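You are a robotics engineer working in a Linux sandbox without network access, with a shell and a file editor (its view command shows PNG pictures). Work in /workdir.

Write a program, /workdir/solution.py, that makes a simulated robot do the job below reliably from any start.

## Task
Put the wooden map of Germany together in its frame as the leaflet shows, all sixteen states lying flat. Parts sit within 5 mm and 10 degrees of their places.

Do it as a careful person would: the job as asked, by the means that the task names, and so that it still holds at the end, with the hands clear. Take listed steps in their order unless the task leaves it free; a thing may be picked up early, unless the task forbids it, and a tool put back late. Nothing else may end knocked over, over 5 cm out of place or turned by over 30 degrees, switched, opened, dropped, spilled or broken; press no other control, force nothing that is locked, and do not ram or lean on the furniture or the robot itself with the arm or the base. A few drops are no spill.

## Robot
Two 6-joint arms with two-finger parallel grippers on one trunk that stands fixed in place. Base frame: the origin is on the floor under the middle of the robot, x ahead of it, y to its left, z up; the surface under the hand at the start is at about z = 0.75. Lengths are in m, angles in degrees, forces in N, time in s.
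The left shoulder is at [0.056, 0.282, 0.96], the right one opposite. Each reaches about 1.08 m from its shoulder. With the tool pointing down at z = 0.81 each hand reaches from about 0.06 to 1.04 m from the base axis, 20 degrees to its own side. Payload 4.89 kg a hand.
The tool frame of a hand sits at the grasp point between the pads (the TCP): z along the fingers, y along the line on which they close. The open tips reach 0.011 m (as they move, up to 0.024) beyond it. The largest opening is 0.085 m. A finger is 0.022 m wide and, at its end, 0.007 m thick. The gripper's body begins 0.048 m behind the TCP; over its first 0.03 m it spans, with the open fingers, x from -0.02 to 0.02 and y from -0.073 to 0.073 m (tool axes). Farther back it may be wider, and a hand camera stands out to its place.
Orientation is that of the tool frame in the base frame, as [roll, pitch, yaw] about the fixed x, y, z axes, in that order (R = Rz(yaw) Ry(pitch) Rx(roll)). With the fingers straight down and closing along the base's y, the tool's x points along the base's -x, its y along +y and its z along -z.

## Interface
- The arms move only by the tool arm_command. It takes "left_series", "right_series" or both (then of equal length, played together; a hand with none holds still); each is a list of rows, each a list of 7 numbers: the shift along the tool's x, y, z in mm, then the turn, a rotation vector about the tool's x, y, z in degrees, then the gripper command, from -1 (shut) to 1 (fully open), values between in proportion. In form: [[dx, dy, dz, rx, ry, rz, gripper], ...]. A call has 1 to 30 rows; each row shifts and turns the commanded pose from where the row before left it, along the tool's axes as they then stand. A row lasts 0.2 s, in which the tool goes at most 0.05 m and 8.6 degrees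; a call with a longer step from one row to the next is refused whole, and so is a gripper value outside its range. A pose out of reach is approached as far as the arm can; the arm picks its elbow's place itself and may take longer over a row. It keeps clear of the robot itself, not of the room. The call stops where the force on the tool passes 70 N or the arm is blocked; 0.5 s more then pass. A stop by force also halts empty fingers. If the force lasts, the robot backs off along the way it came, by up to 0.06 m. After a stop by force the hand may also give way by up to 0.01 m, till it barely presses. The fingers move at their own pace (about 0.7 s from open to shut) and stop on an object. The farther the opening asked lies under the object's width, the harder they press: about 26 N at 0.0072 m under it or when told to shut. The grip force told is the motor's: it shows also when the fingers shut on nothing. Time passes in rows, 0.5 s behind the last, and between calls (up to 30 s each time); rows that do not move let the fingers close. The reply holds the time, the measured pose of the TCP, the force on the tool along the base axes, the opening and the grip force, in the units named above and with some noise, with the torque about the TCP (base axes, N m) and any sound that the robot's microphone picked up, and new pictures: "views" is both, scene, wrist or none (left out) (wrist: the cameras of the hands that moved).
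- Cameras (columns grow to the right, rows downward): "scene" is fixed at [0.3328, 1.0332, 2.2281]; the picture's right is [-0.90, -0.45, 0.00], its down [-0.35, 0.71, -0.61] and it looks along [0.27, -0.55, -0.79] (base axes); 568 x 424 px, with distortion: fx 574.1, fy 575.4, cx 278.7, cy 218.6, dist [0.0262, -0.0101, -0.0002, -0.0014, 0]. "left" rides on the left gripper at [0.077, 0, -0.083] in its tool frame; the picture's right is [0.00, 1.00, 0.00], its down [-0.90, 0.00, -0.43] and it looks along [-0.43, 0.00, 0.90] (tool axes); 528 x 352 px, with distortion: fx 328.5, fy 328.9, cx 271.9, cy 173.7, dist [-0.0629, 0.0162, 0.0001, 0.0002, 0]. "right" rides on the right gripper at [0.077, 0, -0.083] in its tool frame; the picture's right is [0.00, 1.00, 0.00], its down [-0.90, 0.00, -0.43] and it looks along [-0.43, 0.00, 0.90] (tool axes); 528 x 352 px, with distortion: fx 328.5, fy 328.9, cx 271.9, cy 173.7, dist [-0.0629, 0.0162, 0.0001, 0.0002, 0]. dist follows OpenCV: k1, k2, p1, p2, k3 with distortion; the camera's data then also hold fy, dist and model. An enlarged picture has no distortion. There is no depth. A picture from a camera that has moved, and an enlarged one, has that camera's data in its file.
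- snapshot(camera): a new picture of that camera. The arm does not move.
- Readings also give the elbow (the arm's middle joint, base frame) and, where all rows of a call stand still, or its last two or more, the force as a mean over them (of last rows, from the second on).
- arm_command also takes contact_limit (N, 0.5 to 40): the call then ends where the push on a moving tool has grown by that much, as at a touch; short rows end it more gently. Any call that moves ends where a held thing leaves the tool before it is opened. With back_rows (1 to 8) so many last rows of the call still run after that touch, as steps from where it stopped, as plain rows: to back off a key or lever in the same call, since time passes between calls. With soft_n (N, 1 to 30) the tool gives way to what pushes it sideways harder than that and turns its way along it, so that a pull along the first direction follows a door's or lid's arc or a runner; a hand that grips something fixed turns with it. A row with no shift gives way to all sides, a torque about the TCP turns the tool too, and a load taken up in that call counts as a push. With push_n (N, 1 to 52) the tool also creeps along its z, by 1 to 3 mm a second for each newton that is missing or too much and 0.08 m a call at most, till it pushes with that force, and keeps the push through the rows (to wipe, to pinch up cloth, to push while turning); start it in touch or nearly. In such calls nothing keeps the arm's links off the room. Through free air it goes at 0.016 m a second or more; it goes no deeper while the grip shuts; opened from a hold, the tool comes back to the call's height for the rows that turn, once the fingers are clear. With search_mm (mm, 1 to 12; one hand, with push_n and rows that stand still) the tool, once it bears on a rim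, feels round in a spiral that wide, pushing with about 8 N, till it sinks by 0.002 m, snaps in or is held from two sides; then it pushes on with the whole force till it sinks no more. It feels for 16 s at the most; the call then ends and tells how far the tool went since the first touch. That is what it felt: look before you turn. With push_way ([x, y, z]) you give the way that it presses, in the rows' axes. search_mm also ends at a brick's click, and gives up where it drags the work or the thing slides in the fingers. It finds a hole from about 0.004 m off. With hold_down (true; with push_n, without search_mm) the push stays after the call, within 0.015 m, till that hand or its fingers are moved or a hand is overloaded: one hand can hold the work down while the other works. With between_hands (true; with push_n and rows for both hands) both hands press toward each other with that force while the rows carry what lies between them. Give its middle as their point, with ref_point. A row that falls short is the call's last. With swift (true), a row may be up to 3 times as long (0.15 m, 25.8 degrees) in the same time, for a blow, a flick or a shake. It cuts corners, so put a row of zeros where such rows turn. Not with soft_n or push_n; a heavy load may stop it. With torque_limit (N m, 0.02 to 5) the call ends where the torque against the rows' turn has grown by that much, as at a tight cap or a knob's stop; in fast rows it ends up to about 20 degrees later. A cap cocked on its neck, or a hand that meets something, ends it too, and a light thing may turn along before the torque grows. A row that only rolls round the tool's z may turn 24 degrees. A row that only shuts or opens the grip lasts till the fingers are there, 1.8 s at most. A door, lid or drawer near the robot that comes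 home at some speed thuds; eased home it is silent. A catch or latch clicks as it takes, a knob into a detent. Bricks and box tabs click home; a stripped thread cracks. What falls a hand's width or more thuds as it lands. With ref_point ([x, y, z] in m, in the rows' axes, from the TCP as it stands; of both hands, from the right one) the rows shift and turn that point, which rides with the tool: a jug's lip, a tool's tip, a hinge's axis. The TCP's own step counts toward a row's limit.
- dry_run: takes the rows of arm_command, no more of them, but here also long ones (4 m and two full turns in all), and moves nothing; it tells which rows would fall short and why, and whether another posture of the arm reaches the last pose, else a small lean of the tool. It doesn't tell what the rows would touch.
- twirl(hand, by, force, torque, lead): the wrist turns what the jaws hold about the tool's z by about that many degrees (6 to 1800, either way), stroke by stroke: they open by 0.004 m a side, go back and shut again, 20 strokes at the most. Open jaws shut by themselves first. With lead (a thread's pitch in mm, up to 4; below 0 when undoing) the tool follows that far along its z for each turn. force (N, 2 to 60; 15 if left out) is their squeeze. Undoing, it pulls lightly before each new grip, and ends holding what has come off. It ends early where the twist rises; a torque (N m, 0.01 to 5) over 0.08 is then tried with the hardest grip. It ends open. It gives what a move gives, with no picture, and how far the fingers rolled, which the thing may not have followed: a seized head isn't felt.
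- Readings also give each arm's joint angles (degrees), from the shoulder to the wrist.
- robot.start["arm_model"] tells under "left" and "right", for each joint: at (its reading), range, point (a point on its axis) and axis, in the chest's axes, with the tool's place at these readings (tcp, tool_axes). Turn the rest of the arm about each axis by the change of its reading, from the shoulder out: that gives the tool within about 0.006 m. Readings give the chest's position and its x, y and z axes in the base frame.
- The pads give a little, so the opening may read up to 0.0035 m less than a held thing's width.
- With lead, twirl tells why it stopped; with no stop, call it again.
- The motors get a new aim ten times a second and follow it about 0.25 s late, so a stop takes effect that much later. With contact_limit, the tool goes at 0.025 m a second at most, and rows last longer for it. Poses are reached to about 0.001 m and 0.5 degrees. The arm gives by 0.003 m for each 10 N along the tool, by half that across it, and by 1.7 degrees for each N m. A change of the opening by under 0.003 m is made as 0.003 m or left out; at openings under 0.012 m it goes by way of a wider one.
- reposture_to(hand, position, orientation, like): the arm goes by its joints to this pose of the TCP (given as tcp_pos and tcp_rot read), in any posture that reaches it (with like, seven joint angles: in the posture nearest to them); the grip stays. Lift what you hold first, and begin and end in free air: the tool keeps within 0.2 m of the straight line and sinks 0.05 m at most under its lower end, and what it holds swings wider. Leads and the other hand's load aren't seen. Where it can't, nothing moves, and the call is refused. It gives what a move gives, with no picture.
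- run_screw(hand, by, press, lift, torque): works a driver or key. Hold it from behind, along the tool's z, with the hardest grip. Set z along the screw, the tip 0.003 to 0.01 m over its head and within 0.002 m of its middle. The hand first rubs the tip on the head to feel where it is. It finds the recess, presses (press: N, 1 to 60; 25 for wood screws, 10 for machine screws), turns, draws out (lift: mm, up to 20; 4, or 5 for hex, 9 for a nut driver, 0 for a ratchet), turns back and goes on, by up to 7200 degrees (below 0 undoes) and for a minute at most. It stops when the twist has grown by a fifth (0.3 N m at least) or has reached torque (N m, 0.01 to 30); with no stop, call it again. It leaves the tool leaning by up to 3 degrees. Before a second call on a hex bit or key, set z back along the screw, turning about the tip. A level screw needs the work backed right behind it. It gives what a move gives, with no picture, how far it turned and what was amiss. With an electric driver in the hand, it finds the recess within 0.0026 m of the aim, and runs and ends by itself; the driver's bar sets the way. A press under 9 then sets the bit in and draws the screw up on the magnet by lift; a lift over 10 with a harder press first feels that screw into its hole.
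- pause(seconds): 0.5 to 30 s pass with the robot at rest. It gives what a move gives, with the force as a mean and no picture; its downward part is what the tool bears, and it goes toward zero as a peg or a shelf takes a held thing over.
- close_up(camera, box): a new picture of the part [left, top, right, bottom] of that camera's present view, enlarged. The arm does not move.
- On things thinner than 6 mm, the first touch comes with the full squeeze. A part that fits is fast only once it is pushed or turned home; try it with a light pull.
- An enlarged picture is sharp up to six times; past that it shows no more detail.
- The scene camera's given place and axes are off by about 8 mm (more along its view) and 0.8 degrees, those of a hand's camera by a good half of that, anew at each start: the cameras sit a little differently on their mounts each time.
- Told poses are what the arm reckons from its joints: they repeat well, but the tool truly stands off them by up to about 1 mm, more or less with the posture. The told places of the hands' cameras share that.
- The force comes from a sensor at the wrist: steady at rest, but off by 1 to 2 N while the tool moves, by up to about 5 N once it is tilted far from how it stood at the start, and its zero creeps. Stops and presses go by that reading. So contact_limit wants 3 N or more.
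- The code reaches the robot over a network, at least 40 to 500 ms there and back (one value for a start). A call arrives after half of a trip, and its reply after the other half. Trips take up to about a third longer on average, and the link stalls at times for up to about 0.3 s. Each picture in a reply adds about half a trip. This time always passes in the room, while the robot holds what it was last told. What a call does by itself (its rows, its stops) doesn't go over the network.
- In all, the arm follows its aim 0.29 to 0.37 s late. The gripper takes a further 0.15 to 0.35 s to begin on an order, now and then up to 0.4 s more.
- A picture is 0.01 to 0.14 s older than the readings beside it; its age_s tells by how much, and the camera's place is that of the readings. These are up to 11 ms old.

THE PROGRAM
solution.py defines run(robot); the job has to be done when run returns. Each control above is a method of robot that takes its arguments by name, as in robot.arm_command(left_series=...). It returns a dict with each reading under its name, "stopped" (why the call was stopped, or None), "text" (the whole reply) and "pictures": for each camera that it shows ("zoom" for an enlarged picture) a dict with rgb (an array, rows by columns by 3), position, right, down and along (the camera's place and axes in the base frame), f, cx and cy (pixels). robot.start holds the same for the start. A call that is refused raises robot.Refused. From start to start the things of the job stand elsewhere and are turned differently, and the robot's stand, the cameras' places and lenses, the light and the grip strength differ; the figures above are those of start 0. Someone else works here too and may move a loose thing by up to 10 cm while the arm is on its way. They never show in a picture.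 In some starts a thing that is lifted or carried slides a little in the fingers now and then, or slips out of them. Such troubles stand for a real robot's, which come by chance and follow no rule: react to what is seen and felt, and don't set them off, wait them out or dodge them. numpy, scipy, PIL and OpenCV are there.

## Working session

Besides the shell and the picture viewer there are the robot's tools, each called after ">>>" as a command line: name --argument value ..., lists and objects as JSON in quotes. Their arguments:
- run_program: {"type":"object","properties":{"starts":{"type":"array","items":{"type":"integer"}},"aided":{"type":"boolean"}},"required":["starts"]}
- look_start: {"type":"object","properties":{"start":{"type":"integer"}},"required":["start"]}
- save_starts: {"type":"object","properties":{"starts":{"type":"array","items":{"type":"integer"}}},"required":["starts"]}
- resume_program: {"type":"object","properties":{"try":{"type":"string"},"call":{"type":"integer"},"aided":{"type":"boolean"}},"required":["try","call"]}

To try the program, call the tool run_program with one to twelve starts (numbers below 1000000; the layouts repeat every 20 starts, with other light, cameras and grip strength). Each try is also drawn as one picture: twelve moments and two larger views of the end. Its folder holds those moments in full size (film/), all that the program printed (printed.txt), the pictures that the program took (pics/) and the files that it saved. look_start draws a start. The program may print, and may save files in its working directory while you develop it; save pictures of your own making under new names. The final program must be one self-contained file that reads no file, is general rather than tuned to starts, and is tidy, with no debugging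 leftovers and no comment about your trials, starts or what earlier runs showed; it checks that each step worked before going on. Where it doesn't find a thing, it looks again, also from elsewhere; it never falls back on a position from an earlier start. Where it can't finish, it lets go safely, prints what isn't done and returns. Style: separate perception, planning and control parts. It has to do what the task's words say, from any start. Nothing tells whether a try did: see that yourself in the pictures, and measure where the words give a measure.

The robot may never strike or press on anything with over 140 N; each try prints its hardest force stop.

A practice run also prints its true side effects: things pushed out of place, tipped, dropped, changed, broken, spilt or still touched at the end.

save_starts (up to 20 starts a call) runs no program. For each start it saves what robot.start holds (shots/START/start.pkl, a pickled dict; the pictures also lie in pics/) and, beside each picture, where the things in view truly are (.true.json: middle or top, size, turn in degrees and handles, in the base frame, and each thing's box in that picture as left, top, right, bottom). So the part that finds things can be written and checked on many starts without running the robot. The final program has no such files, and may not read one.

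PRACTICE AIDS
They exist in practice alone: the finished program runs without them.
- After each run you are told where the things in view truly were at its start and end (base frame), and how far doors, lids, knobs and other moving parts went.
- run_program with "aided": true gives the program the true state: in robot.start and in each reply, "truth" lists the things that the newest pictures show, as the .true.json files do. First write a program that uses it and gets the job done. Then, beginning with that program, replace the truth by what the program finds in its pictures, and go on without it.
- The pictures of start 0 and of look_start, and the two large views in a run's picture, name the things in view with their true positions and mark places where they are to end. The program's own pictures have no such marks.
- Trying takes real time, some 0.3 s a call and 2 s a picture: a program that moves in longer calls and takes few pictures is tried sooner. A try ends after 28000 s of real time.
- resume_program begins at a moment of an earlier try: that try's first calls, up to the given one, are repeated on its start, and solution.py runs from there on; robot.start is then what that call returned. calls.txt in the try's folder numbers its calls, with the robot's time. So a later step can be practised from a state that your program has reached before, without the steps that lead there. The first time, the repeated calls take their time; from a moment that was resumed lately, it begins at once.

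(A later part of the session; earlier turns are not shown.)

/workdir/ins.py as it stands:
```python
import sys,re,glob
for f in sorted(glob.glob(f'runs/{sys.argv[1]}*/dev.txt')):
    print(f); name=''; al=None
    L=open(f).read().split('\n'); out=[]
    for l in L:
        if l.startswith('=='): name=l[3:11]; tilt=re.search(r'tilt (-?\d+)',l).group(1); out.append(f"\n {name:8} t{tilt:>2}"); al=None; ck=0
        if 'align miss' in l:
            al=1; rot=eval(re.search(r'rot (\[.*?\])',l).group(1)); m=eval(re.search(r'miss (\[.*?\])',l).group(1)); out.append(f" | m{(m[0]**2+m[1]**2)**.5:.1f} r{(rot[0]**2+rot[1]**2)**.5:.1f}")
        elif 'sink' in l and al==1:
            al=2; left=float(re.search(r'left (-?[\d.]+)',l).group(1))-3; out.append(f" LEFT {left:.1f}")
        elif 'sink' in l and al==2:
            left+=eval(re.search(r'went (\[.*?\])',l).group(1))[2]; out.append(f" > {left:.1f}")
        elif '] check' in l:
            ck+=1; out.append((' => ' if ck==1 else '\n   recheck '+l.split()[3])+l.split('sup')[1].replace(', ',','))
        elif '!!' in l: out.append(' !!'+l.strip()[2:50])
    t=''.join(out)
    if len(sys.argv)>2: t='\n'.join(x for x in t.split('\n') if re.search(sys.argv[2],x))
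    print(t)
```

>>> run_program --starts '[201,204,205,207,208,209,211,212]'

```text
start 201: the program ran to its end; ended at 705 s after 374 calls; force stops 0; side effects: none; picture: runs/012_start201/film.png
truly, at the start (base frame, m): map frame middle [0.656, -0.003, 0.757], turned -89.0 degrees; bavaria piece middle [0.571, 0.245, 0.766], turned -22.0 degrees; lower saxony piece middle [0.576, -0.231, 0.766], turned 165.0 degrees; north rhine-westphalia piece middle [0.776, -0.382, 0.766], turned -88.0 degrees; baden-wuerttemberg piece middle [0.788, 0.231, 0.766], turned -160.0 degrees; brandenburg piece middle [0.568, 0.387, 0.766], turned -155.0 degrees; mecklenburg piece middle [0.554, -0.379, 0.766], turned -95.0 degrees; saxony-anhalt piece middle [0.936, -0.303, 0.762], turned -21.0 degrees; hesse piece middle [0.774, 0.388, 0.766], turned -43.0 degrees; rhineland-palatinate piece middle [0.67, 0.388, 0.766], turned -33.0 degrees; saxony piece middle [0.615, -0.387, 0.766], turned -99.0 degrees; thuringia piece middle [0.732, -0.298, 0.766], turned -105.0 degrees; schleswig-holstein piece middle [0.744, 0.313, 0.766], turned -114.0 degrees; saarland piece middle [0.681, 0.282, 0.766], turned -73.0 degrees; hamburg peg middle [0.802, -0.304, 0.766], turned -149.0 degrees; bremen peg middle [0.706, -0.371, 0.766], turned 142.0 degrees
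truly, at the end (base frame, m): map frame middle [0.656, -0.003, 0.757], turned -89.0 degrees; bavaria piece middle [0.57, -0.029, 0.77], turned -89.0 degrees; lower saxony piece middle [0.716, 0.031, 0.77], turned -89.0 degrees; north rhine-westphalia piece middle [0.667, 0.067, 0.77], turned -89.0 degrees; baden-wuerttemberg piece middle [0.558, 0.031, 0.77], turned -89.0 degrees; brandenburg piece middle [0.709, -0.065, 0.77], turned -89.0 degrees; mecklenburg piece middle [0.767, -0.051, 0.77], turned -88.0 degrees; saxony-anhalt piece middle [0.692, -0.036, 0.77], turned -88.0 degrees; hesse piece middle [0.632, 0.033, 0.77], turned -88.0 degrees; rhineland-palatinate piece middle [0.608, 0.075, 0.77], turned -89.0 degrees; saxony piece middle [0.651, -0.077, 0.77], turned -89.0 degrees; thuringia piece middle [0.65, -0.022, 0.77], turned -88.0 degrees; schleswig-holstein piece middle [0.776, 0.017, 0.77], turned -88.0 degrees; saarland piece middle [0.585, 0.084, 0.77], turned -90.0 degrees; hamburg peg middle [0.751, 0.011, 0.77], turned -177.0 degrees; bremen peg middle [0.733, 0.039, 0.77], turned 171.0 degrees
All sixteen states lie in the frame.
robot time 705, real 715, cpu 26, pictures 110

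start 204: the program ran to its end; ended at 754 s after 381 calls; force stops 0; side effects: none; picture: runs/012_start204/film.png
truly, at the start (base frame, m): map frame middle [0.653, -0.003, 0.757], turned -88.0 degrees; bavaria piece middle [0.576, 0.253, 0.766], turned -21.0 degrees; lower saxony piece middle [0.566, -0.235, 0.766], turned 120.0 degrees; north rhine-westphalia piece middle [0.776, -0.382, 0.766], turned -88.0 degrees; baden-wuerttemberg piece middle [0.794, 0.243, 0.766], turned -159.0 degrees; brandenburg piece middle [0.571, 0.395, 0.766], turned -154.0 degrees; mecklenburg piece middle [0.554, -0.379, 0.766], turned -95.0 degrees; saxony-anhalt piece middle [0.907, -0.296, 0.762], turned -157.0 degrees; hesse piece middle [0.756, 0.504, 0.762], turned -79.0 degrees; rhineland-palatinate piece middle [0.673, 0.398, 0.766], turned -32.0 degrees; saxony piece middle [0.615, -0.387, 0.766], turned -99.0 degrees; thuringia piece middle [0.732, -0.298, 0.766], turned -105.0 degrees; schleswig-holstein piece middle [0.768, 0.358, 0.766], turned -88.0 degrees; saarland piece middle [0.685, 0.291, 0.766], turned -72.0 degrees; hamburg peg middle [0.691, -0.391, 0.766], turned 59.0 degrees; bremen peg middle [0.662, -0.284, 0.766], turned -108.0 degrees
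truly, at the end (base frame, m): map frame middle [0.653, -0.003, 0.757], turned -88.0 degrees; bavaria piece middle [0.568, -0.03, 0.77], turned -89.0 degrees; lower saxony piece middle [0.713, 0.032, 0.77], turned -88.0 degrees; north rhine-westphalia piece middle [0.663, 0.067, 0.77], turned -88.0 degrees; baden-wuerttemberg piece middle [0.556, 0.03, 0.77], turned -88.0 degrees; brandenburg piece middle [0.706, -0.065, 0.77], turned -88.0 degrees; mecklenburg piece middle [0.764, -0.051, 0.77], turned -88.0 degrees; saxony-anhalt piece middle [0.689, -0.036, 0.77], turned -88.0 degrees; hesse piece middle [0.63, 0.032, 0.77], turned -88.0 degrees; rhineland-palatinate piece middle [0.605, 0.074, 0.77], turned -88.0 degrees; saxony piece middle [0.648, -0.079, 0.77], turned -88.0 degrees; thuringia piece middle [0.648, -0.023, 0.77], turned -89.0 degrees; schleswig-holstein piece middle [0.772, 0.016, 0.77], turned -88.0 degrees; saarland piece middle [0.582, 0.083, 0.77], turned -89.0 degrees; hamburg peg middle [0.748, 0.011, 0.77], turned 93.0 degrees; bremen peg middle [0.73, 0.04, 0.77], turned -77.0 degrees
All sixteen states lie in the frame.
robot time 754, real 724, cpu 25, pictures 110

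start 205: the program ran to its end; ended at 2600 s after 1544 calls; force stops 0; side effects: none; picture: runs/012_start205/film.png
truly, at the start (base frame, m): map frame middle [0.702, 0.05, 0.757], turned -86.0 degrees; bavaria piece middle [0.622, 0.307, 0.766], turned -23.0 degrees; lower saxony piece middle [0.622, -0.175, 0.766], turned 165.0 degrees; north rhine-westphalia piece middle [0.827, -0.332, 0.766], turned -88.0 degrees; baden-wuerttemberg piece middle [0.839, 0.291, 0.766], turned -160.0 degrees; brandenburg piece middle [0.619, 0.448, 0.766], turned -155.0 degrees; mecklenburg piece middle [0.604, -0.328, 0.766], turned -95.0 degrees; saxony-anhalt piece middle [0.966, -0.173, 0.762], turned 174.0 degrees; hesse piece middle [0.842, 0.531, 0.762], turned -18.0 degrees; rhineland-palatinate piece middle [0.721, 0.449, 0.766], turned -33.0 degrees; saxony piece middle [0.665, -0.337, 0.766], turned -99.0 degrees; thuringia piece middle [0.782, -0.248, 0.766], turned -105.0 degrees; schleswig-holstein piece middle [0.795, 0.374, 0.766], turned -114.0 degrees; saarland piece middle [0.732, 0.343, 0.766], turned -73.0 degrees; hamburg peg middle [0.725, -0.276, 0.766], turned -9.0 degrees; bremen peg middle [0.675, -0.263, 0.766], turned 3.0 degrees
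truly, at the end (base frame, m): map frame middle [0.702, 0.05, 0.757], turned -86.0 degrees; bavaria piece middle [0.617, 0.02, 0.77], turned -86.0 degrees; lower saxony piece middle [0.761, 0.087, 0.77], turned -86.0 degrees; north rhine-westphalia piece middle [0.71, 0.121, 0.77], turned -86.0 degrees; baden-wuerttemberg piece middle [0.603, 0.078, 0.77], turned -87.0 degrees; brandenburg piece middle [0.759, -0.01, 0.77], turned -86.0 degrees; mecklenburg piece middle [0.815, 0.007, 0.77], turned -86.0 degrees; saxony-anhalt piece middle [0.74, 0.019, 0.77], turned -86.0 degrees; hesse piece middle [0.676, 0.093, 0.777], turned -96.0 degrees; rhineland-palatinate piece middle [0.644, 0.123, 0.776], turned -109.0 degrees; saxony piece middle [0.701, -0.025, 0.77], turned -86.0 degrees; thuringia piece middle [0.697, 0.03, 0.77], turned -86.0 degrees; schleswig-holstein piece middle [0.82, 0.074, 0.77], turned -86.0 degrees; saarland piece middle [0.627, 0.135, 0.77], turned -86.0 degrees; hamburg peg middle [0.796, 0.068, 0.77], turned -46.0 degrees; bremen peg middle [0.778, 0.095, 0.77], turned 36.0 degrees
Schleswig-Holstein: stopped in row 6 (left hand): the held thing left the tool; the commanded pose is now the measured one
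Schleswig-Holstein: it is not where it was
Rhineland-Palatinate: it does not go in
Hesse: the arm fell short
Hesse: it is not seen in the fingers
Hesse: it does not go in
Hesse: it does not go in
Hesse: it does not go in
Hesse: it does not go in
Hesse: it does not go in
Hesse: it does not go in
Hesse: it does not go in
Hesse: it does not lie flat in its place
Hesse: it is not where it was
Hesse: it is not where it was
Hesse: it is not where it was
Hesse: it is not where it was
Hesse: it is not where it was
Hesse: it is not where it was
Hesse: it is not where it was
Hesse: it is not where it was
Hesse: it is not where it was
Hesse: it is not where it was
Hesse: it is not where it was
Hesse: it is not where it was
Hesse: it is not where it was
Hesse: it is not where it was
Hesse: it is not where it was
Hesse: it is not where it was
Hesse: it is not where it was
Hesse: it is not where it was
Hesse: it is not where it was
Hesse: it is not where it was
Hesse: it is not where it was
Hesse: it is not where it was
Hesse: it is not where it was
Hesse: it is not where it was
Hesse: it is not where it was
Hesse: it is not where it was
Not in the frame: Rhineland-Palatinate, Hesse
robot time 2600, real 2890, cpu 148, pictures 588

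start 207: the program ran to its end; ended at 646 s after 374 calls; force stops 0; side effects: none; picture: runs/012_start207/film.png
truly, at the start (base frame, m): map frame middle [0.678, 0.055, 0.757], turned -90.0 degrees; bavaria piece middle [0.576, 0.303, 0.766], turned -21.0 degrees; lower saxony piece middle [0.574, -0.173, 0.766], turned -157.0 degrees; north rhine-westphalia piece middle [0.776, -0.332, 0.766], turned -88.0 degrees; baden-wuerttemberg piece middle [0.794, 0.293, 0.766], turned -159.0 degrees; brandenburg piece middle [0.571, 0.445, 0.766], turned -154.0 degrees; mecklenburg piece middle [0.554, -0.329, 0.766], turned -95.0 degrees; saxony-anhalt piece middle [0.781, -0.189, 0.766], turned -150.0 degrees; hesse piece middle [0.776, 0.449, 0.766], turned -42.0 degrees; rhineland-palatinate piece middle [0.673, 0.448, 0.766], turned -32.0 degrees; saxony piece middle [0.615, -0.337, 0.766], turned -99.0 degrees; thuringia piece middle [0.732, -0.248, 0.766], turned -105.0 degrees; schleswig-holstein piece middle [0.748, 0.374, 0.766], turned -113.0 degrees; saarland piece middle [0.685, 0.341, 0.766], turned -72.0 degrees; hamburg peg middle [0.803, -0.254, 0.766], turned -149.0 degrees; bremen peg middle [0.662, -0.234, 0.766], turned -108.0 degrees
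truly, at the end (base frame, m): map frame middle [0.678, 0.055, 0.757], turned -90.0 degrees; bavaria piece middle [0.591, 0.032, 0.77], turned -90.0 degrees; lower saxony piece middle [0.739, 0.087, 0.77], turned -90.0 degrees; north rhine-westphalia piece middle [0.69, 0.125, 0.77], turned -91.0 degrees; baden-wuerttemberg piece middle [0.582, 0.091, 0.77], turned -90.0 degrees; brandenburg piece middle [0.729, -0.009, 0.77], turned -90.0 degrees; mecklenburg piece middle [0.787, 0.005, 0.77], turned -90.0 degrees; saxony-anhalt piece middle [0.714, 0.02, 0.77], turned -90.0 degrees; hesse piece middle [0.656, 0.091, 0.77], turned -91.0 degrees; rhineland-palatinate piece middle [0.632, 0.134, 0.77], turned -90.0 degrees; saxony piece middle [0.671, -0.02, 0.77], turned -91.0 degrees; thuringia piece middle [0.672, 0.036, 0.77], turned -90.0 degrees; schleswig-holstein piece middle [0.798, 0.071, 0.77], turned -90.0 degrees; saarland piece middle [0.61, 0.144, 0.77], turned -89.0 degrees; hamburg peg middle [0.773, 0.066, 0.77], turned -178.0 degrees; bremen peg middle [0.756, 0.094, 0.77], turned -78.0 degrees
All sixteen states lie in the frame.
robot time 646, real 671, cpu 25, pictures 109

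start 208: the program ran to its end; ended at 668 s after 374 calls; force stops 0; side effects: none; picture: runs/012_start208/film.png
truly, at the start (base frame, m): map frame middle [0.679, -0.048, 0.757], turned -92.0 degrees; bavaria piece middle [0.576, 0.204, 0.766], turned -21.0 degrees; lower saxony piece middle [0.574, -0.273, 0.766], turned -157.0 degrees; north rhine-westphalia piece middle [0.777, -0.432, 0.766], turned -88.0 degrees; baden-wuerttemberg piece middle [0.793, 0.193, 0.766], turned -159.0 degrees; brandenburg piece middle [0.571, 0.345, 0.766], turned -154.0 degrees; mecklenburg piece middle [0.554, -0.428, 0.766], turned -95.0 degrees; saxony-anhalt piece middle [0.903, -0.327, 0.762], turned 45.0 degrees; hesse piece middle [0.776, 0.35, 0.766], turned -42.0 degrees; rhineland-palatinate piece middle [0.673, 0.348, 0.766], turned -32.0 degrees; saxony piece middle [0.615, -0.437, 0.766], turned -99.0 degrees; thuringia piece middle [0.732, -0.348, 0.766], turned -105.0 degrees; schleswig-holstein piece middle [0.748, 0.274, 0.766], turned -113.0 degrees; saarland piece middle [0.685, 0.242, 0.766], turned -72.0 degrees; hamburg peg middle [0.672, -0.336, 0.766], turned 88.0 degrees; bremen peg middle [0.672, -0.37, 0.766], turned 12.0 degrees
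truly, at the end (base frame, m): map frame middle [0.679, -0.048, 0.757], turned -92.0 degrees; bavaria piece middle [0.591, -0.068, 0.77], turned -92.0 degrees; lower saxony piece middle [0.741, -0.018, 0.77], turned -92.0 degrees; north rhine-westphalia piece middle [0.693, 0.021, 0.77], turned -92.0 degrees; baden-wuerttemberg piece middle [0.584, -0.008, 0.77], turned -92.0 degrees; brandenburg piece middle [0.728, -0.114, 0.77], turned -93.0 degrees; mecklenburg piece middle [0.786, -0.103, 0.77], turned -93.0 degrees; saxony-anhalt piece middle [0.713, -0.083, 0.77], turned -93.0 degrees; hesse piece middle [0.658, -0.011, 0.77], turned -92.0 degrees; rhineland-palatinate piece middle [0.636, 0.033, 0.77], turned -93.0 degrees; saxony piece middle [0.668, -0.122, 0.77], turned -93.0 degrees; thuringia piece middle [0.672, -0.067, 0.77], turned -93.0 degrees; schleswig-holstein piece middle [0.799, -0.037, 0.77], turned -92.0 degrees; saarland piece middle [0.614, 0.044, 0.77], turned -94.0 degrees; hamburg peg middle [0.775, -0.04, 0.77], turned 115.0 degrees; bremen peg middle [0.759, -0.011, 0.77], turned 70.0 degrees
Rhineland-Palatinate: it does not lie flat in its place
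All sixteen states lie in the frame.
robot time 668, real 690, cpu 25, pictures 110

start 209: the program ran to its end; ended at 632 s after 376 calls; force stops 0; side effects: none; picture: runs/012_start209/film.png
truly, at the start (base frame, m): map frame middle [0.766, -0.098, 0.757], turned -87.0 degrees; bavaria piece middle [0.676, 0.154, 0.766], turned -21.0 degrees; lower saxony piece middle [0.674, -0.323, 0.766], turned -157.0 degrees; north rhine-westphalia piece middle [0.877, -0.482, 0.766], turned -88.0 degrees; baden-wuerttemberg piece middle [0.893, 0.143, 0.766], turned -159.0 degrees; brandenburg piece middle [0.671, 0.295, 0.766], turned -154.0 degrees; mecklenburg piece middle [0.654, -0.478, 0.766], turned -95.0 degrees; saxony-anhalt piece middle [1.014, -0.338, 0.762], turned 95.0 degrees; hesse piece middle [0.881, 0.414, 0.762], turned -89.0 degrees; rhineland-palatinate piece middle [0.773, 0.298, 0.766], turned -32.0 degrees; saxony piece middle [0.691, -0.593, 0.762], turned -65.0 degrees; thuringia piece middle [0.87, -0.375, 0.766], turned 102.0 degrees; schleswig-holstein piece middle [0.848, 0.224, 0.766], turned -113.0 degrees; saarland piece middle [0.785, 0.192, 0.766], turned -72.0 degrees; hamburg peg middle [0.734, -0.461, 0.766], turned 24.0 degrees; bremen peg middle [0.784, -0.48, 0.766], turned 64.0 degrees
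truly, at the end (base frame, m): map frame middle [0.766, -0.098, 0.757], turned -87.0 degrees; bavaria piece middle [0.681, -0.127, 0.77], turned -87.0 degrees; lower saxony piece middle [0.825, -0.061, 0.77], turned -87.0 degrees; north rhine-westphalia piece middle [0.774, -0.028, 0.77], turned -87.0 degrees; baden-wuerttemberg piece middle [0.668, -0.068, 0.77], turned -86.0 degrees; brandenburg piece middle [0.822, -0.159, 0.77], turned -87.0 degrees; mecklenburg piece middle [0.878, -0.142, 0.77], turned -86.0 degrees; saxony-anhalt piece middle [0.804, -0.13, 0.77], turned -86.0 degrees; hesse piece middle [0.742, -0.064, 0.77], turned -86.0 degrees; rhineland-palatinate piece middle [0.716, -0.022, 0.77], turned -88.0 degrees; saxony piece middle [0.764, -0.173, 0.77], turned -87.0 degrees; thuringia piece middle [0.761, -0.118, 0.77], turned -87.0 degrees; schleswig-holstein piece middle [0.885, -0.075, 0.77], turned -87.0 degrees; saarland piece middle [0.693, -0.013, 0.77], turned -90.0 degrees; hamburg peg middle [0.861, -0.081, 0.77], turned 57.0 degrees; bremen peg middle [0.842, -0.053, 0.77], turned 94.0 degrees
All sixteen states lie in the frame.
robot time 632, real 643, cpu 28, pictures 114

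start 211: the program ran to its end; ended at 891 s after 428 calls; force stops 0; side effects: none; picture: runs/012_start211/film.png
truly, at the start (base frame, m): map frame middle [0.725, -0.053, 0.757], turned -88.0 degrees; bavaria piece middle [0.626, 0.204, 0.766], turned -21.0 degrees; lower saxony piece middle [0.624, -0.273, 0.766], turned -157.0 degrees; north rhine-westphalia piece middle [0.827, -0.432, 0.766], turned -88.0 degrees; baden-wuerttemberg piece middle [0.843, 0.193, 0.766], turned -159.0 degrees; brandenburg piece middle [0.621, 0.345, 0.766], turned -154.0 degrees; mecklenburg piece middle [0.604, -0.428, 0.766], turned -95.0 degrees; saxony-anhalt piece middle [0.973, -0.26, 0.762], turned 119.0 degrees; hesse piece middle [0.826, 0.35, 0.766], turned -42.0 degrees; rhineland-palatinate piece middle [0.723, 0.348, 0.766], turned -32.0 degrees; saxony piece middle [0.665, -0.437, 0.766], turned -99.0 degrees; thuringia piece middle [0.812, -0.322, 0.766], turned 34.0 degrees; schleswig-holstein piece middle [0.798, 0.274, 0.766], turned -113.0 degrees; saarland piece middle [0.735, 0.242, 0.766], turned -72.0 degrees; hamburg peg middle [0.734, -0.443, 0.766], turned -35.0 degrees; bremen peg middle [0.712, -0.334, 0.766], turned -108.0 degrees
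truly, at the end (base frame, m): map frame middle [0.725, -0.053, 0.757], turned -88.0 degrees; bavaria piece middle [0.64, -0.079, 0.77], turned -88.0 degrees; lower saxony piece middle [0.785, -0.018, 0.77], turned -89.0 degrees; north rhine-westphalia piece middle [0.736, 0.018, 0.77], turned -89.0 degrees; baden-wuerttemberg piece middle [0.628, -0.02, 0.77], turned -89.0 degrees; brandenburg piece middle [0.779, -0.115, 0.77], turned -88.0 degrees; mecklenburg piece middle [0.836, -0.1, 0.77], turned -88.0 degrees; saxony-anhalt piece middle [0.761, -0.085, 0.77], turned -89.0 degrees; hesse piece middle [0.702, -0.017, 0.77], turned -88.0 degrees; rhineland-palatinate piece middle [0.678, 0.025, 0.77], turned -89.0 degrees; saxony piece middle [0.72, -0.129, 0.77], turned -88.0 degrees; thuringia piece middle [0.719, -0.072, 0.77], turned -89.0 degrees; schleswig-holstein piece middle [0.845, -0.034, 0.77], turned -89.0 degrees; saarland piece middle [0.654, 0.034, 0.77], turned -88.0 degrees; hamburg peg middle [0.82, -0.039, 0.77], turned -1.0 degrees; bremen peg middle [0.802, -0.01, 0.77], turned -80.0 degrees
Thuringia: it does not go in
All sixteen states lie in the frame.
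robot time 891, real 949, cpu 26, pictures 120

start 212: the program ran to its end; ended at 657 s after 380 calls; force stops 0; side effects: none; picture: runs/012_start212/film.png
truly, at the start (base frame, m): map frame middle [0.742, 0.004, 0.757], turned -90.0 degrees; bavaria piece middle [0.676, 0.253, 0.766], turned -21.0 degrees; lower saxony piece middle [0.674, -0.223, 0.766], turned -157.0 degrees; north rhine-westphalia piece middle [0.876, -0.382, 0.766], turned -88.0 degrees; baden-wuerttemberg piece middle [0.894, 0.242, 0.766], turned -159.0 degrees; brandenburg piece middle [0.671, 0.394, 0.766], turned -154.0 degrees; mecklenburg piece middle [0.654, -0.379, 0.766], turned -95.0 degrees; saxony-anhalt piece middle [1.014, -0.215, 0.762], turned 151.0 degrees; hesse piece middle [0.876, 0.399, 0.766], turned -42.0 degrees; rhineland-palatinate piece middle [0.773, 0.398, 0.766], turned -32.0 degrees; saxony piece middle [0.715, -0.387, 0.766], turned -99.0 degrees; thuringia piece middle [0.832, -0.298, 0.766], turned -105.0 degrees; schleswig-holstein piece middle [0.848, 0.324, 0.766], turned -113.0 degrees; saarland piece middle [0.785, 0.291, 0.766], turned -72.0 degrees; hamburg peg middle [0.776, -0.407, 0.766], turned -93.0 degrees; bremen peg middle [0.762, -0.284, 0.766], turned -108.0 degrees
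truly, at the end (base frame, m): map frame middle [0.742, 0.004, 0.757], turned -90.0 degrees; bavaria piece middle [0.656, -0.019, 0.77], turned -90.0 degrees; lower saxony piece middle [0.804, 0.036, 0.77], turned -90.0 degrees; north rhine-westphalia piece middle [0.754, 0.074, 0.77], turned -91.0 degrees; baden-wuerttemberg piece middle [0.646, 0.04, 0.77], turned -91.0 degrees; brandenburg piece middle [0.795, -0.06, 0.77], turned -90.0 degrees; mecklenburg piece middle [0.852, -0.047, 0.77], turned -90.0 degrees; saxony-anhalt piece middle [0.778, -0.031, 0.77], turned -90.0 degrees; hesse piece middle [0.72, 0.04, 0.77], turned -91.0 degrees; rhineland-palatinate piece middle [0.697, 0.083, 0.77], turned -91.0 degrees; saxony piece middle [0.736, -0.072, 0.77], turned -91.0 degrees; thuringia piece middle [0.736, -0.016, 0.77], turned -91.0 degrees; schleswig-holstein piece middle [0.862, 0.019, 0.77], turned -90.0 degrees; saarland piece middle [0.675, 0.093, 0.77], turned -90.0 degrees; hamburg peg middle [0.839, 0.015, 0.77], turned -64.0 degrees; bremen peg middle [0.821, 0.044, 0.77], turned -79.0 degrees
All sixteen states lie in the frame.
robot time 657, real 660, cpu 25, pictures 112
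```

```bash
cd /workdir && python3 ins.py 012 'Berl|Brem|Hamb|\!\!|recheck|\|.*\|' | grep -v "^ Hesse.*not where\|recheckHesse\|recheck Hesse" | cut -c1-250 | head -120
```

```text
runs/012_start201/dev.txt
 Berlin l t-0 | m0.2 r0.1 LEFT 3.2 > -1.6 =>  1.00/167 off [0.3,-0.9,0.7,-0.4,-0.1,0.0]
 Bremen r t-0 | m0.2 r0.5 LEFT 4.9 > 2.1 > -2.2 =>  0.72/168 off [0.3,0.4,-0.1,0.1,-0.3,0.0]
 Hamburg  t-0 | m0.1 r1.0 LEFT -0.1 =>  0.95/167 off [-0.2,-0.3,0.4,-0.0,-0.1,0.0]
   recheck Schleswig- 0.81/108 off [-0.5,0.5,0.4,-0.4,0.2,0.2]
   recheck Saarland 0.99/201 off [0.1,0.1,0.2,0.1,0.9,-0.9]
   recheck Berlin 1.00/166 off [0.4,-0.9,0.7,-0.4,-0.0,-0.0]
   recheck Bremen 0.76/166 off [0.4,0.3,-0.2,0.0,-0.3,-0.0]
   recheck Hamburg 0.93/166 off [-0.1,-0.1,0.1,-0.0,-0.1,0.0]
runs/012_start204/dev.txt
 Berlin l t-0 | m0.2 r0.9 LEFT 3.5 > -1.7 =>  1.00/167 off [-0.1,-1.1,0.5,-0.3,-0.0,-0.0]
 Bremen r t-0 | m0.2 r1.2 LEFT 3.7 > 0.1 =>  0.73/167 off [-0.7,0.2,0.1,0.4,-0.4,-0.0]
 Hamburg  t-0 | m0.2 r0.3 LEFT 0.0 =>  0.95/166 off [-0.1,-0.6,0.1,-0.1,-0.2,0.0]
   recheck Schleswig- 0.79/116 off [-1.0,-1.1,1.4,-0.1,3.3,0.6]
   recheck Saarland 1.00/202 off [0.3,0.1,0.2,0.2,0.8,-0.4]
   recheck Berlin 1.00/166 off [-0.2,-1.1,0.2,-0.2,-0.1,-0.0]
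   recheck Bremen 0.73/164 off [-0.6,0.1,-0.3,0.3,-0.4,-0.0]
   recheck Hamburg 0.98/166 off [-0.1,-0.6,-0.0,-0.2,-0.2,0.0]
runs/012_start205/dev.txt
 Schleswi t-0 !! follow: stopped in row 6 (left hand): the held  !! move: stopped in row 6 (left hand): the held th !! carry: stopped in row 6 (left hand): the held t
 Schleswi t-0 !! take: it is not where it was t=280.0
 Rhinelan t-0 | m0.1 r0.5 LEFT 9.6 | m0.2 r0.5 LEFT 11.3 | m1.1 r1.4 LEFT 10.7 | m0.1 r0.2 LEFT 9.8 !! insert: it does not go in t=633.3 > -31.8
 Rhinelan t-0 | m0.5 r1.1 LEFT 4.8 | m0.3 r1.1 LEFT 0.2 =>  0.67/128 off [0.2,2.3,-0.5,-1.4,-3.7,-1.5]
 Hesse le t-0 !! move: the arm fell short t=715.5 at [691.0, 81. !! insert: the arm fell short t=715.5
 Hesse le t-0 | m0.9 r1.0 LEFT 15.1 | m0.9 r1.2 LEFT 13.1 !! sight: it is not seen in the fingers t=780.0 !! insert: it is not seen in the fingers t=780.0 > -11.8
 Hesse le t-0 | m0.2 r1.1 LEFT 13.0 | m0.2 r0.5 LEFT 12.9 | m0.2 r1.3 LEFT 12.6 | m0.2 r1.6 LEFT 12.9 !! insert: it does not go in t=855.6 > -37.1
 Hesse le t-0 | m0.1 r0.0 LEFT 11.7 | m0.0 r0.4 LEFT 11.3 | m0.2 r1.3 LEFT 11.6 | m0.2 r0.7 LEFT 11.6 !! insert: it does not go in t=916.9 > -21.4
 Hesse le t-0 | m0.1 r1.0 LEFT 10.5 | m0.1 r0.1 LEFT 12.1 | m0.4 r1.4 LEFT 11.6 | m0.2 r0.5 LEFT 11.3 !! insert: it does not go in t=982.0 > -36.8
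 Hesse le t-0 | m0.2 r1.5 LEFT 10.4 | m0.1 r0.8 LEFT 12.6 | m0.2 r0.2 LEFT 11.8 | m0.1 r1.1 LEFT 12.7 !! insert: it does not go in t=1049.8 > -37.0
 Hesse le t-0 | m0.2 r0.9 LEFT 8.5 | m0.2 r1.0 LEFT 11.8 | m0.2 r0.9 LEFT 8.8 | m0.0 r0.1 LEFT 8.8 !! insert: it does not go in t=1179.3 > -24.8
 Hesse le t-0 | m0.2 r0.7 LEFT 8.9 | m0.2 r0.3 LEFT 12.4 | m0.2 r0.3 LEFT 7.5 | m0.2 r1.6 LEFT 12.3 !! insert: it does not go in t=1239.5 > -24.1
 Hesse le t-0 | m0.1 r1.5 LEFT 12.0 | m0.2 r1.3 LEFT 9.1 | m0.2 r0.7 LEFT 11.9 | m0.2 r0.2 LEFT 10.4 !! insert: it does not go in t=1308.0 > -26.5
 Hesse le t-0 | m0.1 r1.0 LEFT 4.9 | m0.2 r0.7 LEFT 3.7 | m0.2 r0.8 LEFT 2.3 =>  0.56/130 off [-0.6,1.7,-0.4,-1.5,-3.2,-1.0] !! check: it does not lie flat in its place t=1383
 Berlin l t-0 | m0.1 r0.8 LEFT 6.1 > 0.3 =>  1.00/166 off [-0.2,0.6,0.2,0.2,-0.6,-0.0]
 Bremen r t-6 | m0.1 r0.9 LEFT 5.0 > -0.1 =>  0.69/166 off [0.1,0.5,0.1,0.7,-0.5,0.0]
 Hamburg  t-6 | m0.3 r0.1 LEFT -0.3 =>  0.91/168 off [0.2,-0.1,-0.1,-0.0,0.3,0.0]
   recheck Brandenbur 0.76/173 off [-0.5,0.7,-1.3,2.4,-0.1,-0.3]
   recheck Baden-Wuer 0.86/174 off [1.2,-0.9,-0.2,-0.4,0.4,-0.9]
   recheck Saarland 0.70/202 off [-0.9,-0.3,-0.2,0.2,1.1,0.9]
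   recheck Rhineland- 0.38/125 off [-0.1,-1.7,-0.6,-2.6,-1.6,-0.6] !! check: it does not lie flat in its place t=1583
   recheck Rhineland- 0.59/121 off [-1.8,0.4,0.4,2.5,-0.5,0.9] !! check: it does not lie flat in its place t=1586
   recheck Berlin 1.00/166 off [-0.2,0.3,0.6,0.1,-0.6,-0.0]
   recheck Bremen 0.78/165 off [0.1,0.6,-0.1,0.7,-0.5,-0.0]
   recheck Hamburg 0.96/165 off [0.3,-0.1,0.2,-0.1,-0.1,0.0]
   recheck Schleswig- 1.00/115 off [-0.2,0.2,0.0,0.1,0.9,0.2]
   recheck Saarland 0.74/202 off [-0.9,-0.3,-0.3,0.2,1.2,1.1]
   recheck Berlin 1.00/166 off [-0.2,0.3,0.6,0.2,-0.6,0.0]
   recheck Bremen 0.80/166 off [0.2,0.6,-0.1,0.7,-0.4,-0.0]
   recheck Hamburg 0.93/166 off [0.3,-0.1,0.0,-0.4,-0.1,-0.0]
   recheck Schleswig- 0.97/115 off [-0.1,0.3,-0.1,-0.1,0.7,0.1]
   recheck Saarland 0.71/202 off [-0.8,-0.3,-0.4,0.2,0.9,0.6]
   recheck Berlin 1.00/166 off [-0.2,0.3,0.6,0.2,-0.5,0.0]
   recheck Bremen 0.77/166 off [0.2,0.5,-0.1,0.7,-0.5,-0.0]
   recheck Hamburg 0.96/166 off [0.3,-0.0,0.2,-0.3,-0.1,-0.0]
runs/012_start207/dev.txt
 Berlin l t-0 | m0.1 r1.1 LEFT 3.7 > 1.6 > -3.8 =>  1.00/168 off [0.8,-0.7,1.1,-0.6,-0.5,-0.0]
 Bremen r t-0 | m0.2 r0.4 LEFT 4.7 > -0.1 =>  0.80/167 off [0.7,0.4,0.1,0.0,0.3,-0.0]
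 Hamburg  t-0 | m0.1 r0.8 LEFT 6.0 > 0.1 =>  0.95/165 off [0.2,-0.2,0.0,-0.4,-0.0,-0.0]
   recheck Lower 0.78/237 off [1.3,-0.3,0.5,-0.3,-0.4,-0.1]
   recheck Schleswig- 0.69/110 off [-0.4,0.0,0.4,-0.9,1.2,0.6]
   recheck Saarland 1.00/203 off [0.2,0.1,0.2,-0.1,0.7,1.0]
   recheck Rhineland- 0.88/124 off [-0.8,0.8,0.0,1.7,2.6,0.1]
   recheck Berlin 1.00/167 off [0.9,-0.5,0.4,-0.4,-0.6,-0.0]
   recheck Bremen 0.75/166 off [0.6,0.4,-0.2,0.2,0.3,0.0]
   recheck Hamburg 0.90/166 off [0.2,-0.3,0.5,-0.0,-0.4,0.0]
runs/012_start208/dev.txt
 Rhinelan t-0 | m0.1 r0.2 LEFT 0.0 =>  0.90/135 off [-1.0,-1.3,2.8,-2.0,2.1,0.4] !! check: it does not lie flat in its place t=394.
   recheck Rhineland- 0.88/125 off [-0.3,0.4,0.2,2.4,2.6,0.2]
 Berlin l t-0 | m0.0 r0.3 LEFT 5.0 > 0.6 =>  1.00/167 off [0.3,0.1,0.4,-0.6,0.0,-0.0]
 Bremen r t-0 | m0.2 r1.0 LEFT 6.0 > 3.1 > -3.4 =>  0.95/168 off [-0.3,1.0,0.5,0.5,0.2,0.0]
 Hamburg  t-0 | m0.1 r0.5 LEFT -0.4 =>  0.98/164 off [0.1,0.2,0.3,-0.4,-0.4,-0.0]
   recheck Schleswig- 0.94/118 off [0.0,0.6,-0.3,0.0,0.6,0.4]
   recheck Saarland 1.00/202 off [0.2,0.4,-0.2,-0.2,0.9,-1.3]
   recheck Rhineland- 0.96/129 off [-0.2,0.6,0.1,3.1,3.2,0.4] !! check: it does not lie flat in its place t=644.
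   recheck Rhineland- 0.98/122 off [-0.2,-0.7,2.1,0.7,-0.5,-0.5]
   recheck Berlin 1.00/167 off [0.3,-0.0,0.3,-0.6,0.1,-0.0]
   recheck Bremen 0.92/167 off [-0.3,1.0,0.4,0.7,0.2,-0.0]
   recheck Hamburg 0.96/164 off [0.1,0.2,0.3,-0.4,-0.2,-0.0]
runs/012_start209/dev.txt
 Berlin r t-12 | m0.1 r0.8 LEFT 4.6 > 0.1 =>  1.00/167 off [0.2,0.0,0.9,-0.5,-0.5,-0.0]
 Bremen r t-0 | m0.3 r0.8 LEFT 3.1 > -0.0 =>  0.71/166 off [-0.6,0.5,0.0,0.1,0.4,0.0]
 Hamburg  t-0 | m0.1 r0.9 LEFT -0.1 =>  0.91/165 off [-0.5,-0.0,0.1,-0.0,-0.3,0.0]
   recheck Schleswig- 0.85/104 off [-0.2,0.3,-0.3,-0.3,0.8,0.2]
   recheck Saarland 1.00/201 off [-0.5,0.6,0.3,-0.2,0.9,-2.7]
   recheck Berlin 1.00/167 off [0.3,0.3,0.6,-0.6,-0.4,0.0]
   recheck Bremen 0.71/168 off [-0.5,0.6,-0.1,0.1,0.3,0.0]
   recheck Hamburg 0.91/166 off [-0.4,-0.0,0.1,-0.1,-0.2,-0.0]
runs/012_start211/dev.txt
 Thuringi t-0 | m0.1 r0.6 LEFT 10.7 | m0.1 r0.3 LEFT 11.7 | m0.2 r0.6 LEFT 11.7 | m0.2 r0.9 LEFT 11.9 !! insert: it does not go in t=572.8 > -26.4
 Thuringi t-0 | m0.2 r1.0 LEFT 7.0 | m0.2 r0.2 LEFT 7.0 | m0.1 r0.7 LEFT 6.1 | m0.1 r0.9 LEFT 0.1 =>  1.00/119 off [0.2,0.1,-0.2,-0.2,0.1,-0.4]
 Berlin l t-6 | m0.2 r0.3 LEFT 5.4 > 2.9 > -0.3 =>  1.00/167 off [0.6,-0.1,0.8,-0.2,0.0,-0.0]
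 Bremen r t-0 | m0.1 r0.9 LEFT 5.6 > 0.3 =>  0.77/167 off [-0.5,0.1,0.1,0.5,-0.8,0.0]
 Hamburg  t-0 | m0.1 r0.3 LEFT -0.2 =>  0.92/166 off [0.3,-0.7,0.1,0.2,-0.1,0.0]
   recheck Brandenbur 0.80/145 off [0.7,-0.7,1.1,-1.4,-0.2,0.3]
   recheck Schleswig- 0.87/104 off [-0.1,0.6,-0.3,0.6,0.2,0.2]
   recheck Saarland 1.00/201 off [0.1,-0.3,0.3,0.4,0.9,0.8]
   recheck Rhineland- 0.88/120 off [-0.2,0.8,0.7,2.2,-0.8,-0.3]
   recheck Berlin 1.00/166 off [0.6,-0.1,0.4,-0.1,0.0,-0.0]
   recheck Bremen 0.77/167 off [-0.3,0.1,0.1,0.3,-0.9,0.0]
   recheck Hamburg 0.89/166 off [0.4,-0.7,0.2,0.0,-0.1,-0.0]
runs/012_start212/dev.txt
 Berlin l t-6 | m0.2 r0.6 LEFT 4.8 > -0.2 =>  1.00/166 off [0.2,0.4,0.5,-0.4,-0.2,-0.0]
 Bremen r t-6 | m0.0 r1.0 LEFT 4.1 > 0.0 =>  0.86/166 off [-0.3,0.5,0.1,0.1,-0.1,0.0]
 Hamburg  t-6 | m0.1 r0.3 LEFT -0.1 =>  0.97/167 off [0.1,0.5,0.3,-0.2,-0.2,0.0]
   recheck Schleswig- 0.94/117 off [-0.3,0.1,0.0,-0.3,0.8,0.7]
   recheck Saarland 0.98/200 off [0.0,0.3,-0.2,-0.1,1.0,0.3]
   recheck Berlin 1.00/166 off [0.2,0.7,0.2,-0.3,-0.3,0.0]
   recheck Bremen 0.76/168 off [-0.3,0.6,-0.2,0.2,0.1,-0.0]
   recheck Hamburg 0.96/167 off [0.1,0.5,0.3,-0.1,-0.2,0.0]
```

```bash
cd /workdir && awk '/^== Thur/{f=1} /^== Saxony /{f=0} f' runs/012_start211/dev.txt | cut -c1-200 | grep -v "register\|align" | head -40; awk '/^== Rhine/{f=1} /^== Thur/{f=0} f' runs/012_start205/dev.txt | cut -c1-200 | grep -v "align" | head -56
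```

```text
== Thuringia right cost 2.0 tilt -0 heading 44->-78 direct True t=497.4 cpu=16
  [81] lying v67 Thuringia sup 1.00/118 cred 1.00 at [804.3, -330.6, 754.0] 34.3 lean 0.3 moved [-0.6, 0.0, 1.0]
      sink 20.0 went [0.4, 0.6, -20.0] left 0.0 F [-1.0, -0.3, 0.7] op 26.1
  [82] held v68 Thuringia sup 0.86/71 slid [1.07, -0.1, 0.77] [-4.0, -0.4, -1.7] off [0.1, 0.1, 36.8, 4.2, 0.1, 1.7]
  [84] held v69 Thuringia sup 0.89/73 slid [-0.09, 0.52, 0.13] [-1.3, -0.3, -0.1] off [0.8, 0.7, 10.9, 1.8, -0.1, 0.2]
      sink 14.2 went [-0.1, 0.5, -0.5] left 13.7 F [-1.3, -0.8, 2.5] op 11.7
  [86] held v70 Thuringia sup 0.89/72 slid [0.02, 0.23, -0.06] [-1.5, -0.0, 0.3] off [1.3, 0.7, 10.6, 1.8, 0.3, -0.1]
      sink 14.6 went [-0.1, 0.1, 0.1] left 14.7 F [-0.4, -0.4, 2.5] op 11.7
  [88] held v71 Thuringia sup 0.89/73 slid [-0.0, 0.28, -0.11] [-0.6, -0.1, -0.0] off [0.9, 0.8, 11.4, 0.6, -0.2, -0.0]
      sink 14.9 went [-0.4, 0.1, -0.2] left 14.7 F [-0.4, -0.7, 1.7] op 11.7
  [90] held v72 Thuringia sup 0.90/73 slid [0.21, 0.06, -0.04] [-0.3, 0.0, -0.1] off [0.2, 0.2, 11.6, 0.4, 0.2, -0.0]
      sink 15.1 went [-0.2, -0.3, -0.2] left 14.9 F [-0.5, -0.5, 1.7] op 11.7
  !! insert: it does not go in t=572.8
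      sink 55.8 went [-0.1, 1.2, -38.3] left 17.5 F [-0.5, -0.4, 0.6] op 11.7
  [92] lying v74 Thuringia sup 0.94/125 cred 0.94 at [804.8, -330.7, 754.0] 34.7 lean 0.2 moved [-0.5, 0.0, 1.1]
recognise right v73 missing [] t=595.2
== Thuringia right cost 2.3 tilt -0 heading 115->-8 direct True t=595.2 cpu=18
  [93] lying v75 Thuringia sup 1.00/124 cred 1.00 at [804.5, -330.9, 754.3] 34.6 lean 0.1 moved [-0.3, -0.2, 0.3]
      sink 20.0 went [-0.4, 0.1, -20.2] left -0.2 F [-1.0, -0.1, 0.4] op 26.5
  [94] held v76 Thuringia sup 0.82/65 slid [-0.33, -0.17, 0.01] [0.0, 0.6, 0.1] off [0.2, -0.7, 38.3, -0.6, 0.2, 0.3]
  [96] held v77 Thuringia sup 0.98/66 slid [0.07, 0.01, 0.21] [-0.2, -0.2, -0.1] off [0.4, -0.9, 9.7, 0.1, 0.2, -0.1]
      sink 13.1 went [-0.1, 0.2, -3.1] left 10.0 F [-0.7, 0.3, 0.4] op 11.7
  [98] held v78 Thuringia sup 0.97/66 slid [-0.42, 0.08, -0.04] [0.0, -1.4, 0.2] off [0.5, -0.6, 10.1, 1.4, -0.2, -0.3]
      sink 13.0 went [0.1, 0.4, -3.0] left 10.0 F [-0.7, -0.3, 0.8] op 11.7
  [100] held v79 Thuringia sup 0.95/65 slid [-0.13, -0.04, -0.07] [0.0, -0.1, 0.2] off [-0.2, -0.2, 9.9, -0.1, -0.1, -0.4]
      sink 12.7 went [0.3, 0.4, -3.6] left 9.1 F [-1.0, -0.3, 0.2] op 11.7
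  [102] held v80 Thuringia sup 0.96/70 slid [0.39, -0.04, 0.26] [-0.1, -0.0, 0.1] off [0.1, -0.8, 10.5, -0.1, -0.1, -0.0]
      sink 13.7 went [-0.2, -0.1, -10.6] left 3.1 F [-0.3, -0.4, 0.6] op 11.7
  [105] check v81 Thuringia sup 1.00/119 off [0.2, 0.1, -0.2, -0.2, 0.1, -0.4]
== Rhineland-Palatinate left cost 1.2 tilt -0 heading 87->34 direct True t=585.4 cpu=30
  [80] lying v114 Rhineland- sup 0.99/137 cred 0.99 at [722.6, 456.8, 753.0] -33.0 lean 0.2 moved [-0.7, 0.2, 0.2]
      sink 20.0 went [-0.2, 0.1, -20.3] left -0.3 F [-0.4, 0.0, -0.5] op 25.6
  [81] held v115 Rhineland- sup 0.79/90 slid [-0.89, -0.74, -0.55] [-0.3, -0.1, 0.2] off [0.7, 1.7, 38.4, -0.1, 0.4, 0.0]
     [82] register v115 frame 1.00/142 [0.1, -0.2, 0.3, 0.0, -0.0, -0.1] nb 1.0 1.0 1.0 0.9 1.0 0.8 0.7 1.0
  [83] held v116 Rhineland- sup 0.90/91 slid [0.63, 0.13, 0.67] [0.2, 3.3, -0.5] off [0.2, -0.3, 9.7, -2.9, -2.1, 0.6]
     [84] register v116 frame 1.00/113 [-0.1, 0.0, -0.2, 0.0, -0.0, -0.0] nb 1.0 1.0 0.9 1.0 0.7 0.7 1.0
      sink 13.2 went [0.4, 0.2, -0.6] left 12.6 F [-0.7, 0.1, 1.6] op 12.1
  [85] held v117 Rhineland- sup 0.86/91 slid [0.24, -0.17, 0.03] [0.2, 3.6, -0.1] off [0.3, 0.4, 9.9, -2.7, -1.9, 0.6]
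     [86] register v117 frame 1.00/134 [-0.1, -0.1, 0.4, -0.0, -0.1, -0.0] nb 1.0 1.0 0.9 1.0 0.7 0.8 1.0
      sink 14.5 went [0.4, -0.2, -0.2] left 14.3 F [-0.8, 1.1, 2.2] op 12.1
  [87] held v118 Rhineland- sup 0.86/91 slid [0.14, -0.4, 0.18] [0.5, 1.1, 0.2] off [0.4, 0.1, 10.0, -0.9, -1.0, 0.1]
     [88] register v118 frame 0.98/133 [0.2, 0.3, -0.2, -0.0, 0.0, 0.0] nb 1.0 1.0 1.0 1.0 0.3 0.4 1.0
      sink 13.8 went [0.1, 0.5, -0.1] left 13.7 F [-1.0, 0.9, 1.6] op 12.1
  [89] held v119 Rhineland- sup 0.94/94 slid [0.44, 0.07, -0.02] [0.1, 0.1, 0.1] off [-0.5, -0.0, 10.0, -0.2, -0.1, -0.2]
     [90] register v119 frame 0.79/123 [0.0, -0.3, 0.2, -0.1, -0.0, 0.1] nb 1.0 1.0 1.0 1.0 0.3 0.3 1.0
      sink 13.3 went [0.3, 0.8, -0.5] left 12.8 F [-1.6, 2.1, 2.0] op 12.1
  !! insert: it does not go in t=633.3
      sink 55.4 went [-0.3, -0.2, -41.6] left 13.8 F [-0.8, 0.3, -0.3] op 12.1
  [91] lying v121 Rhineland- sup 1.00/153 cred 1.00 at [723.3, 456.7, 753.0] -32.3 lean 0.0 moved [-0.3, 0.0, 0.6]
recognise left v120 missing [] t=652.8
== Rhineland-Palatinate left cost 1.3 tilt -0 heading 28->-26 direct True t=652.8 cpu=32
  [92] lying v122 Rhineland- sup 1.00/151 cred 1.00 at [723.3, 456.9, 753.7] -32.3 lean 0.1 moved [-0.0, 0.2, 0.7]
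      sink 20.0 went [-0.3, -0.5, -19.9] left 0.1 F [-0.4, 0.2, 0.1] op 25.6
  [93] held v123 Rhineland- sup 0.93/102 slid [-0.78, -0.45, 0.17] [0.1, -0.2, 0.1] off [1.3, -0.1, 38.2, -0.1, -0.5, -0.4]
     [94] register v123 frame 1.00/203 [0.4, 0.3, -0.2, 0.2, 0.0, -0.1] nb 1.0 0.8 0.5 1.0
  [95] held v124 Rhineland- sup 1.00/102 slid [0.16, -0.1, -0.51] [1.0, 0.2, 0.7] off [0.6, -0.1, 12.3, -0.5, -1.0, -0.5]
     [96] register v124 frame 1.00/163 [-0.1, -0.0, 0.2, -0.0, -0.0, -0.0] nb 0.7 0.4 0.9
      sink 13.7 went [1.4, 0.5, -5.9] left 7.8 F [-0.7, 0.2, -0.5] op 12.1
  [97] held v125 Rhineland- sup 0.67/105 slid [0.55, -0.67, 3.97] [2.8, 0.0, 1.8] off [0.8, -1.1, 6.5, -1.2, -2.6, -1.4]
     [98] register v125 frame 0.99/140 [0.1, -0.2, 0.0, 0.2, -0.0, 0.0] nb 0.7 0.4 0.9
      sink 13.6 went [0.6, 0.9, -10.4] left 3.2 F [0.0, 0.5, 1.0] op 12.1
     [99] register v126 frame 0.97/155 [-0.1, 0.2, -0.4, -0.3, 0.1, -0.1] nb 0.9 1.0 0.7 0.5 0.7
  [100] check v126 Rhineland- sup 0.67/128 off [0.2, 2.3, -0.5, -1.4, -3.7, -1.5]
== Hesse left cost 1.1 tilt -0 heading -8->-76 direct True t=694.3 cpu=33
  [101] lying v127 Hesse sup 0.98/152 cred 0.98 at [848.6, 539.6, 749.7] -18.4 lean 0.1 moved [0.7, 1.1, -1.2]
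      sink 20.0 went [0.2, 0.3, -20.2] left -0.2 F [-0.4, -0.2, -0.5] op 25.6
  [102] held v128 Hesse sup 0.96/102 slid [-0.03, 0.74, -0.14] [-0.5, 0.3, -0.2] off [0.1, 0.5, 38.3, 0.2, 0.3, 0.1]
     [103] register v128 frame 0.89/224 [-0.0, -0.2, 0.1, 0.1, -0.0, 0.1] nb 1.0 1.0 0.9 0.6 0.7 0.4
  !! move: the arm fell short t=715.5 at [691.0, 81.0, 810.0] op 15.1
  !! insert: the arm fell short t=715.5
      sink 56.1 went [-0.3, 0.1, -34.0] left 22.1 F [-0.6, 0.2, -0.4] op 11.5
  [104] lying v130 Hesse sup 1.00/158 cred 1.00 at [841.8, 539.0, 749.4] -20.7 lean 0.2 moved [0.1, 0.0, -0.9]
recognise left v129 missing [] t=736.3
== Hesse left cost 1.4 tilt -0 heading 79->14 direct True t=736.3 cpu=34
  [105] lying v131 Hesse sup 0.97/154 cred 0.97 at [841.4, 539.8, 749.4] -20.9 lean 0.4 moved [-0.5, 0.8, -0.1]
      sink 20.0 went [0.3, 0.4, -20.4] left -0.4 F [-0.5, -0.3, -0.1] op 25.6
  [106] held v132 Hesse sup 0.92/97 slid [-0.66, -0.48, -0.05] [0.4, -0.0, 0.2] off [0.3, 0.9, 38.0, -0.1, -0.3, 0.0]
     [107] register v132 frame 0.92/184 [-0.1, 0.2, 0.2, 0.0, 0.1, -0.0] nb 1.0 1.0 1.0 0.9 0.7 0.5 0.6 0.3
  [108] held v133 Hesse sup 0.93/96 slid [6.12, 0.05, 1.3] [-0.4, 26.6, -0.0] off [1.0, -3.9, 12.5, -26.0, -4.3, -0.3]
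     [109] register v133 frame 0.87/108 [-0.0, 0.0, -0.1, -0.1, -0.0, 0.0] nb 1.0 1.0 1.0 0.7 0.4 0.5 0.4
      sink 18.0 went [-0.6, 0.3, 0.1] left 18.1 F [0.0, -0.5, 1.7] op 11.5
  [110] held v134 Hesse sup 0.90/112 slid [6.03, 0.46, 0.4] [0.1, 26.2, -0.1] off [1.0, -5.5, 11.7, -25.8, -4.9, -0.6]
     [111] register v134 frame 0.94/148 [-0.1, -0.1, -0.1, 0.1, -0.0, 0.0] nb 0.9 1.0 0.9 0.9 1.0 0.6 0.4 0.6 0.3
      sink 15.8 went [-1.0, 0.3, 0.3] left 16.1 F [0.0, 0.2, 2.2] op 11.5
  [112] held v135 Hesse sup 0.39/116 slid [-0.12, -0.59, -0.05] [-0.5, -0.4, 0.2] off [0.7, 1.0, 12.4, 0.5, 0.4, -0.3]
```

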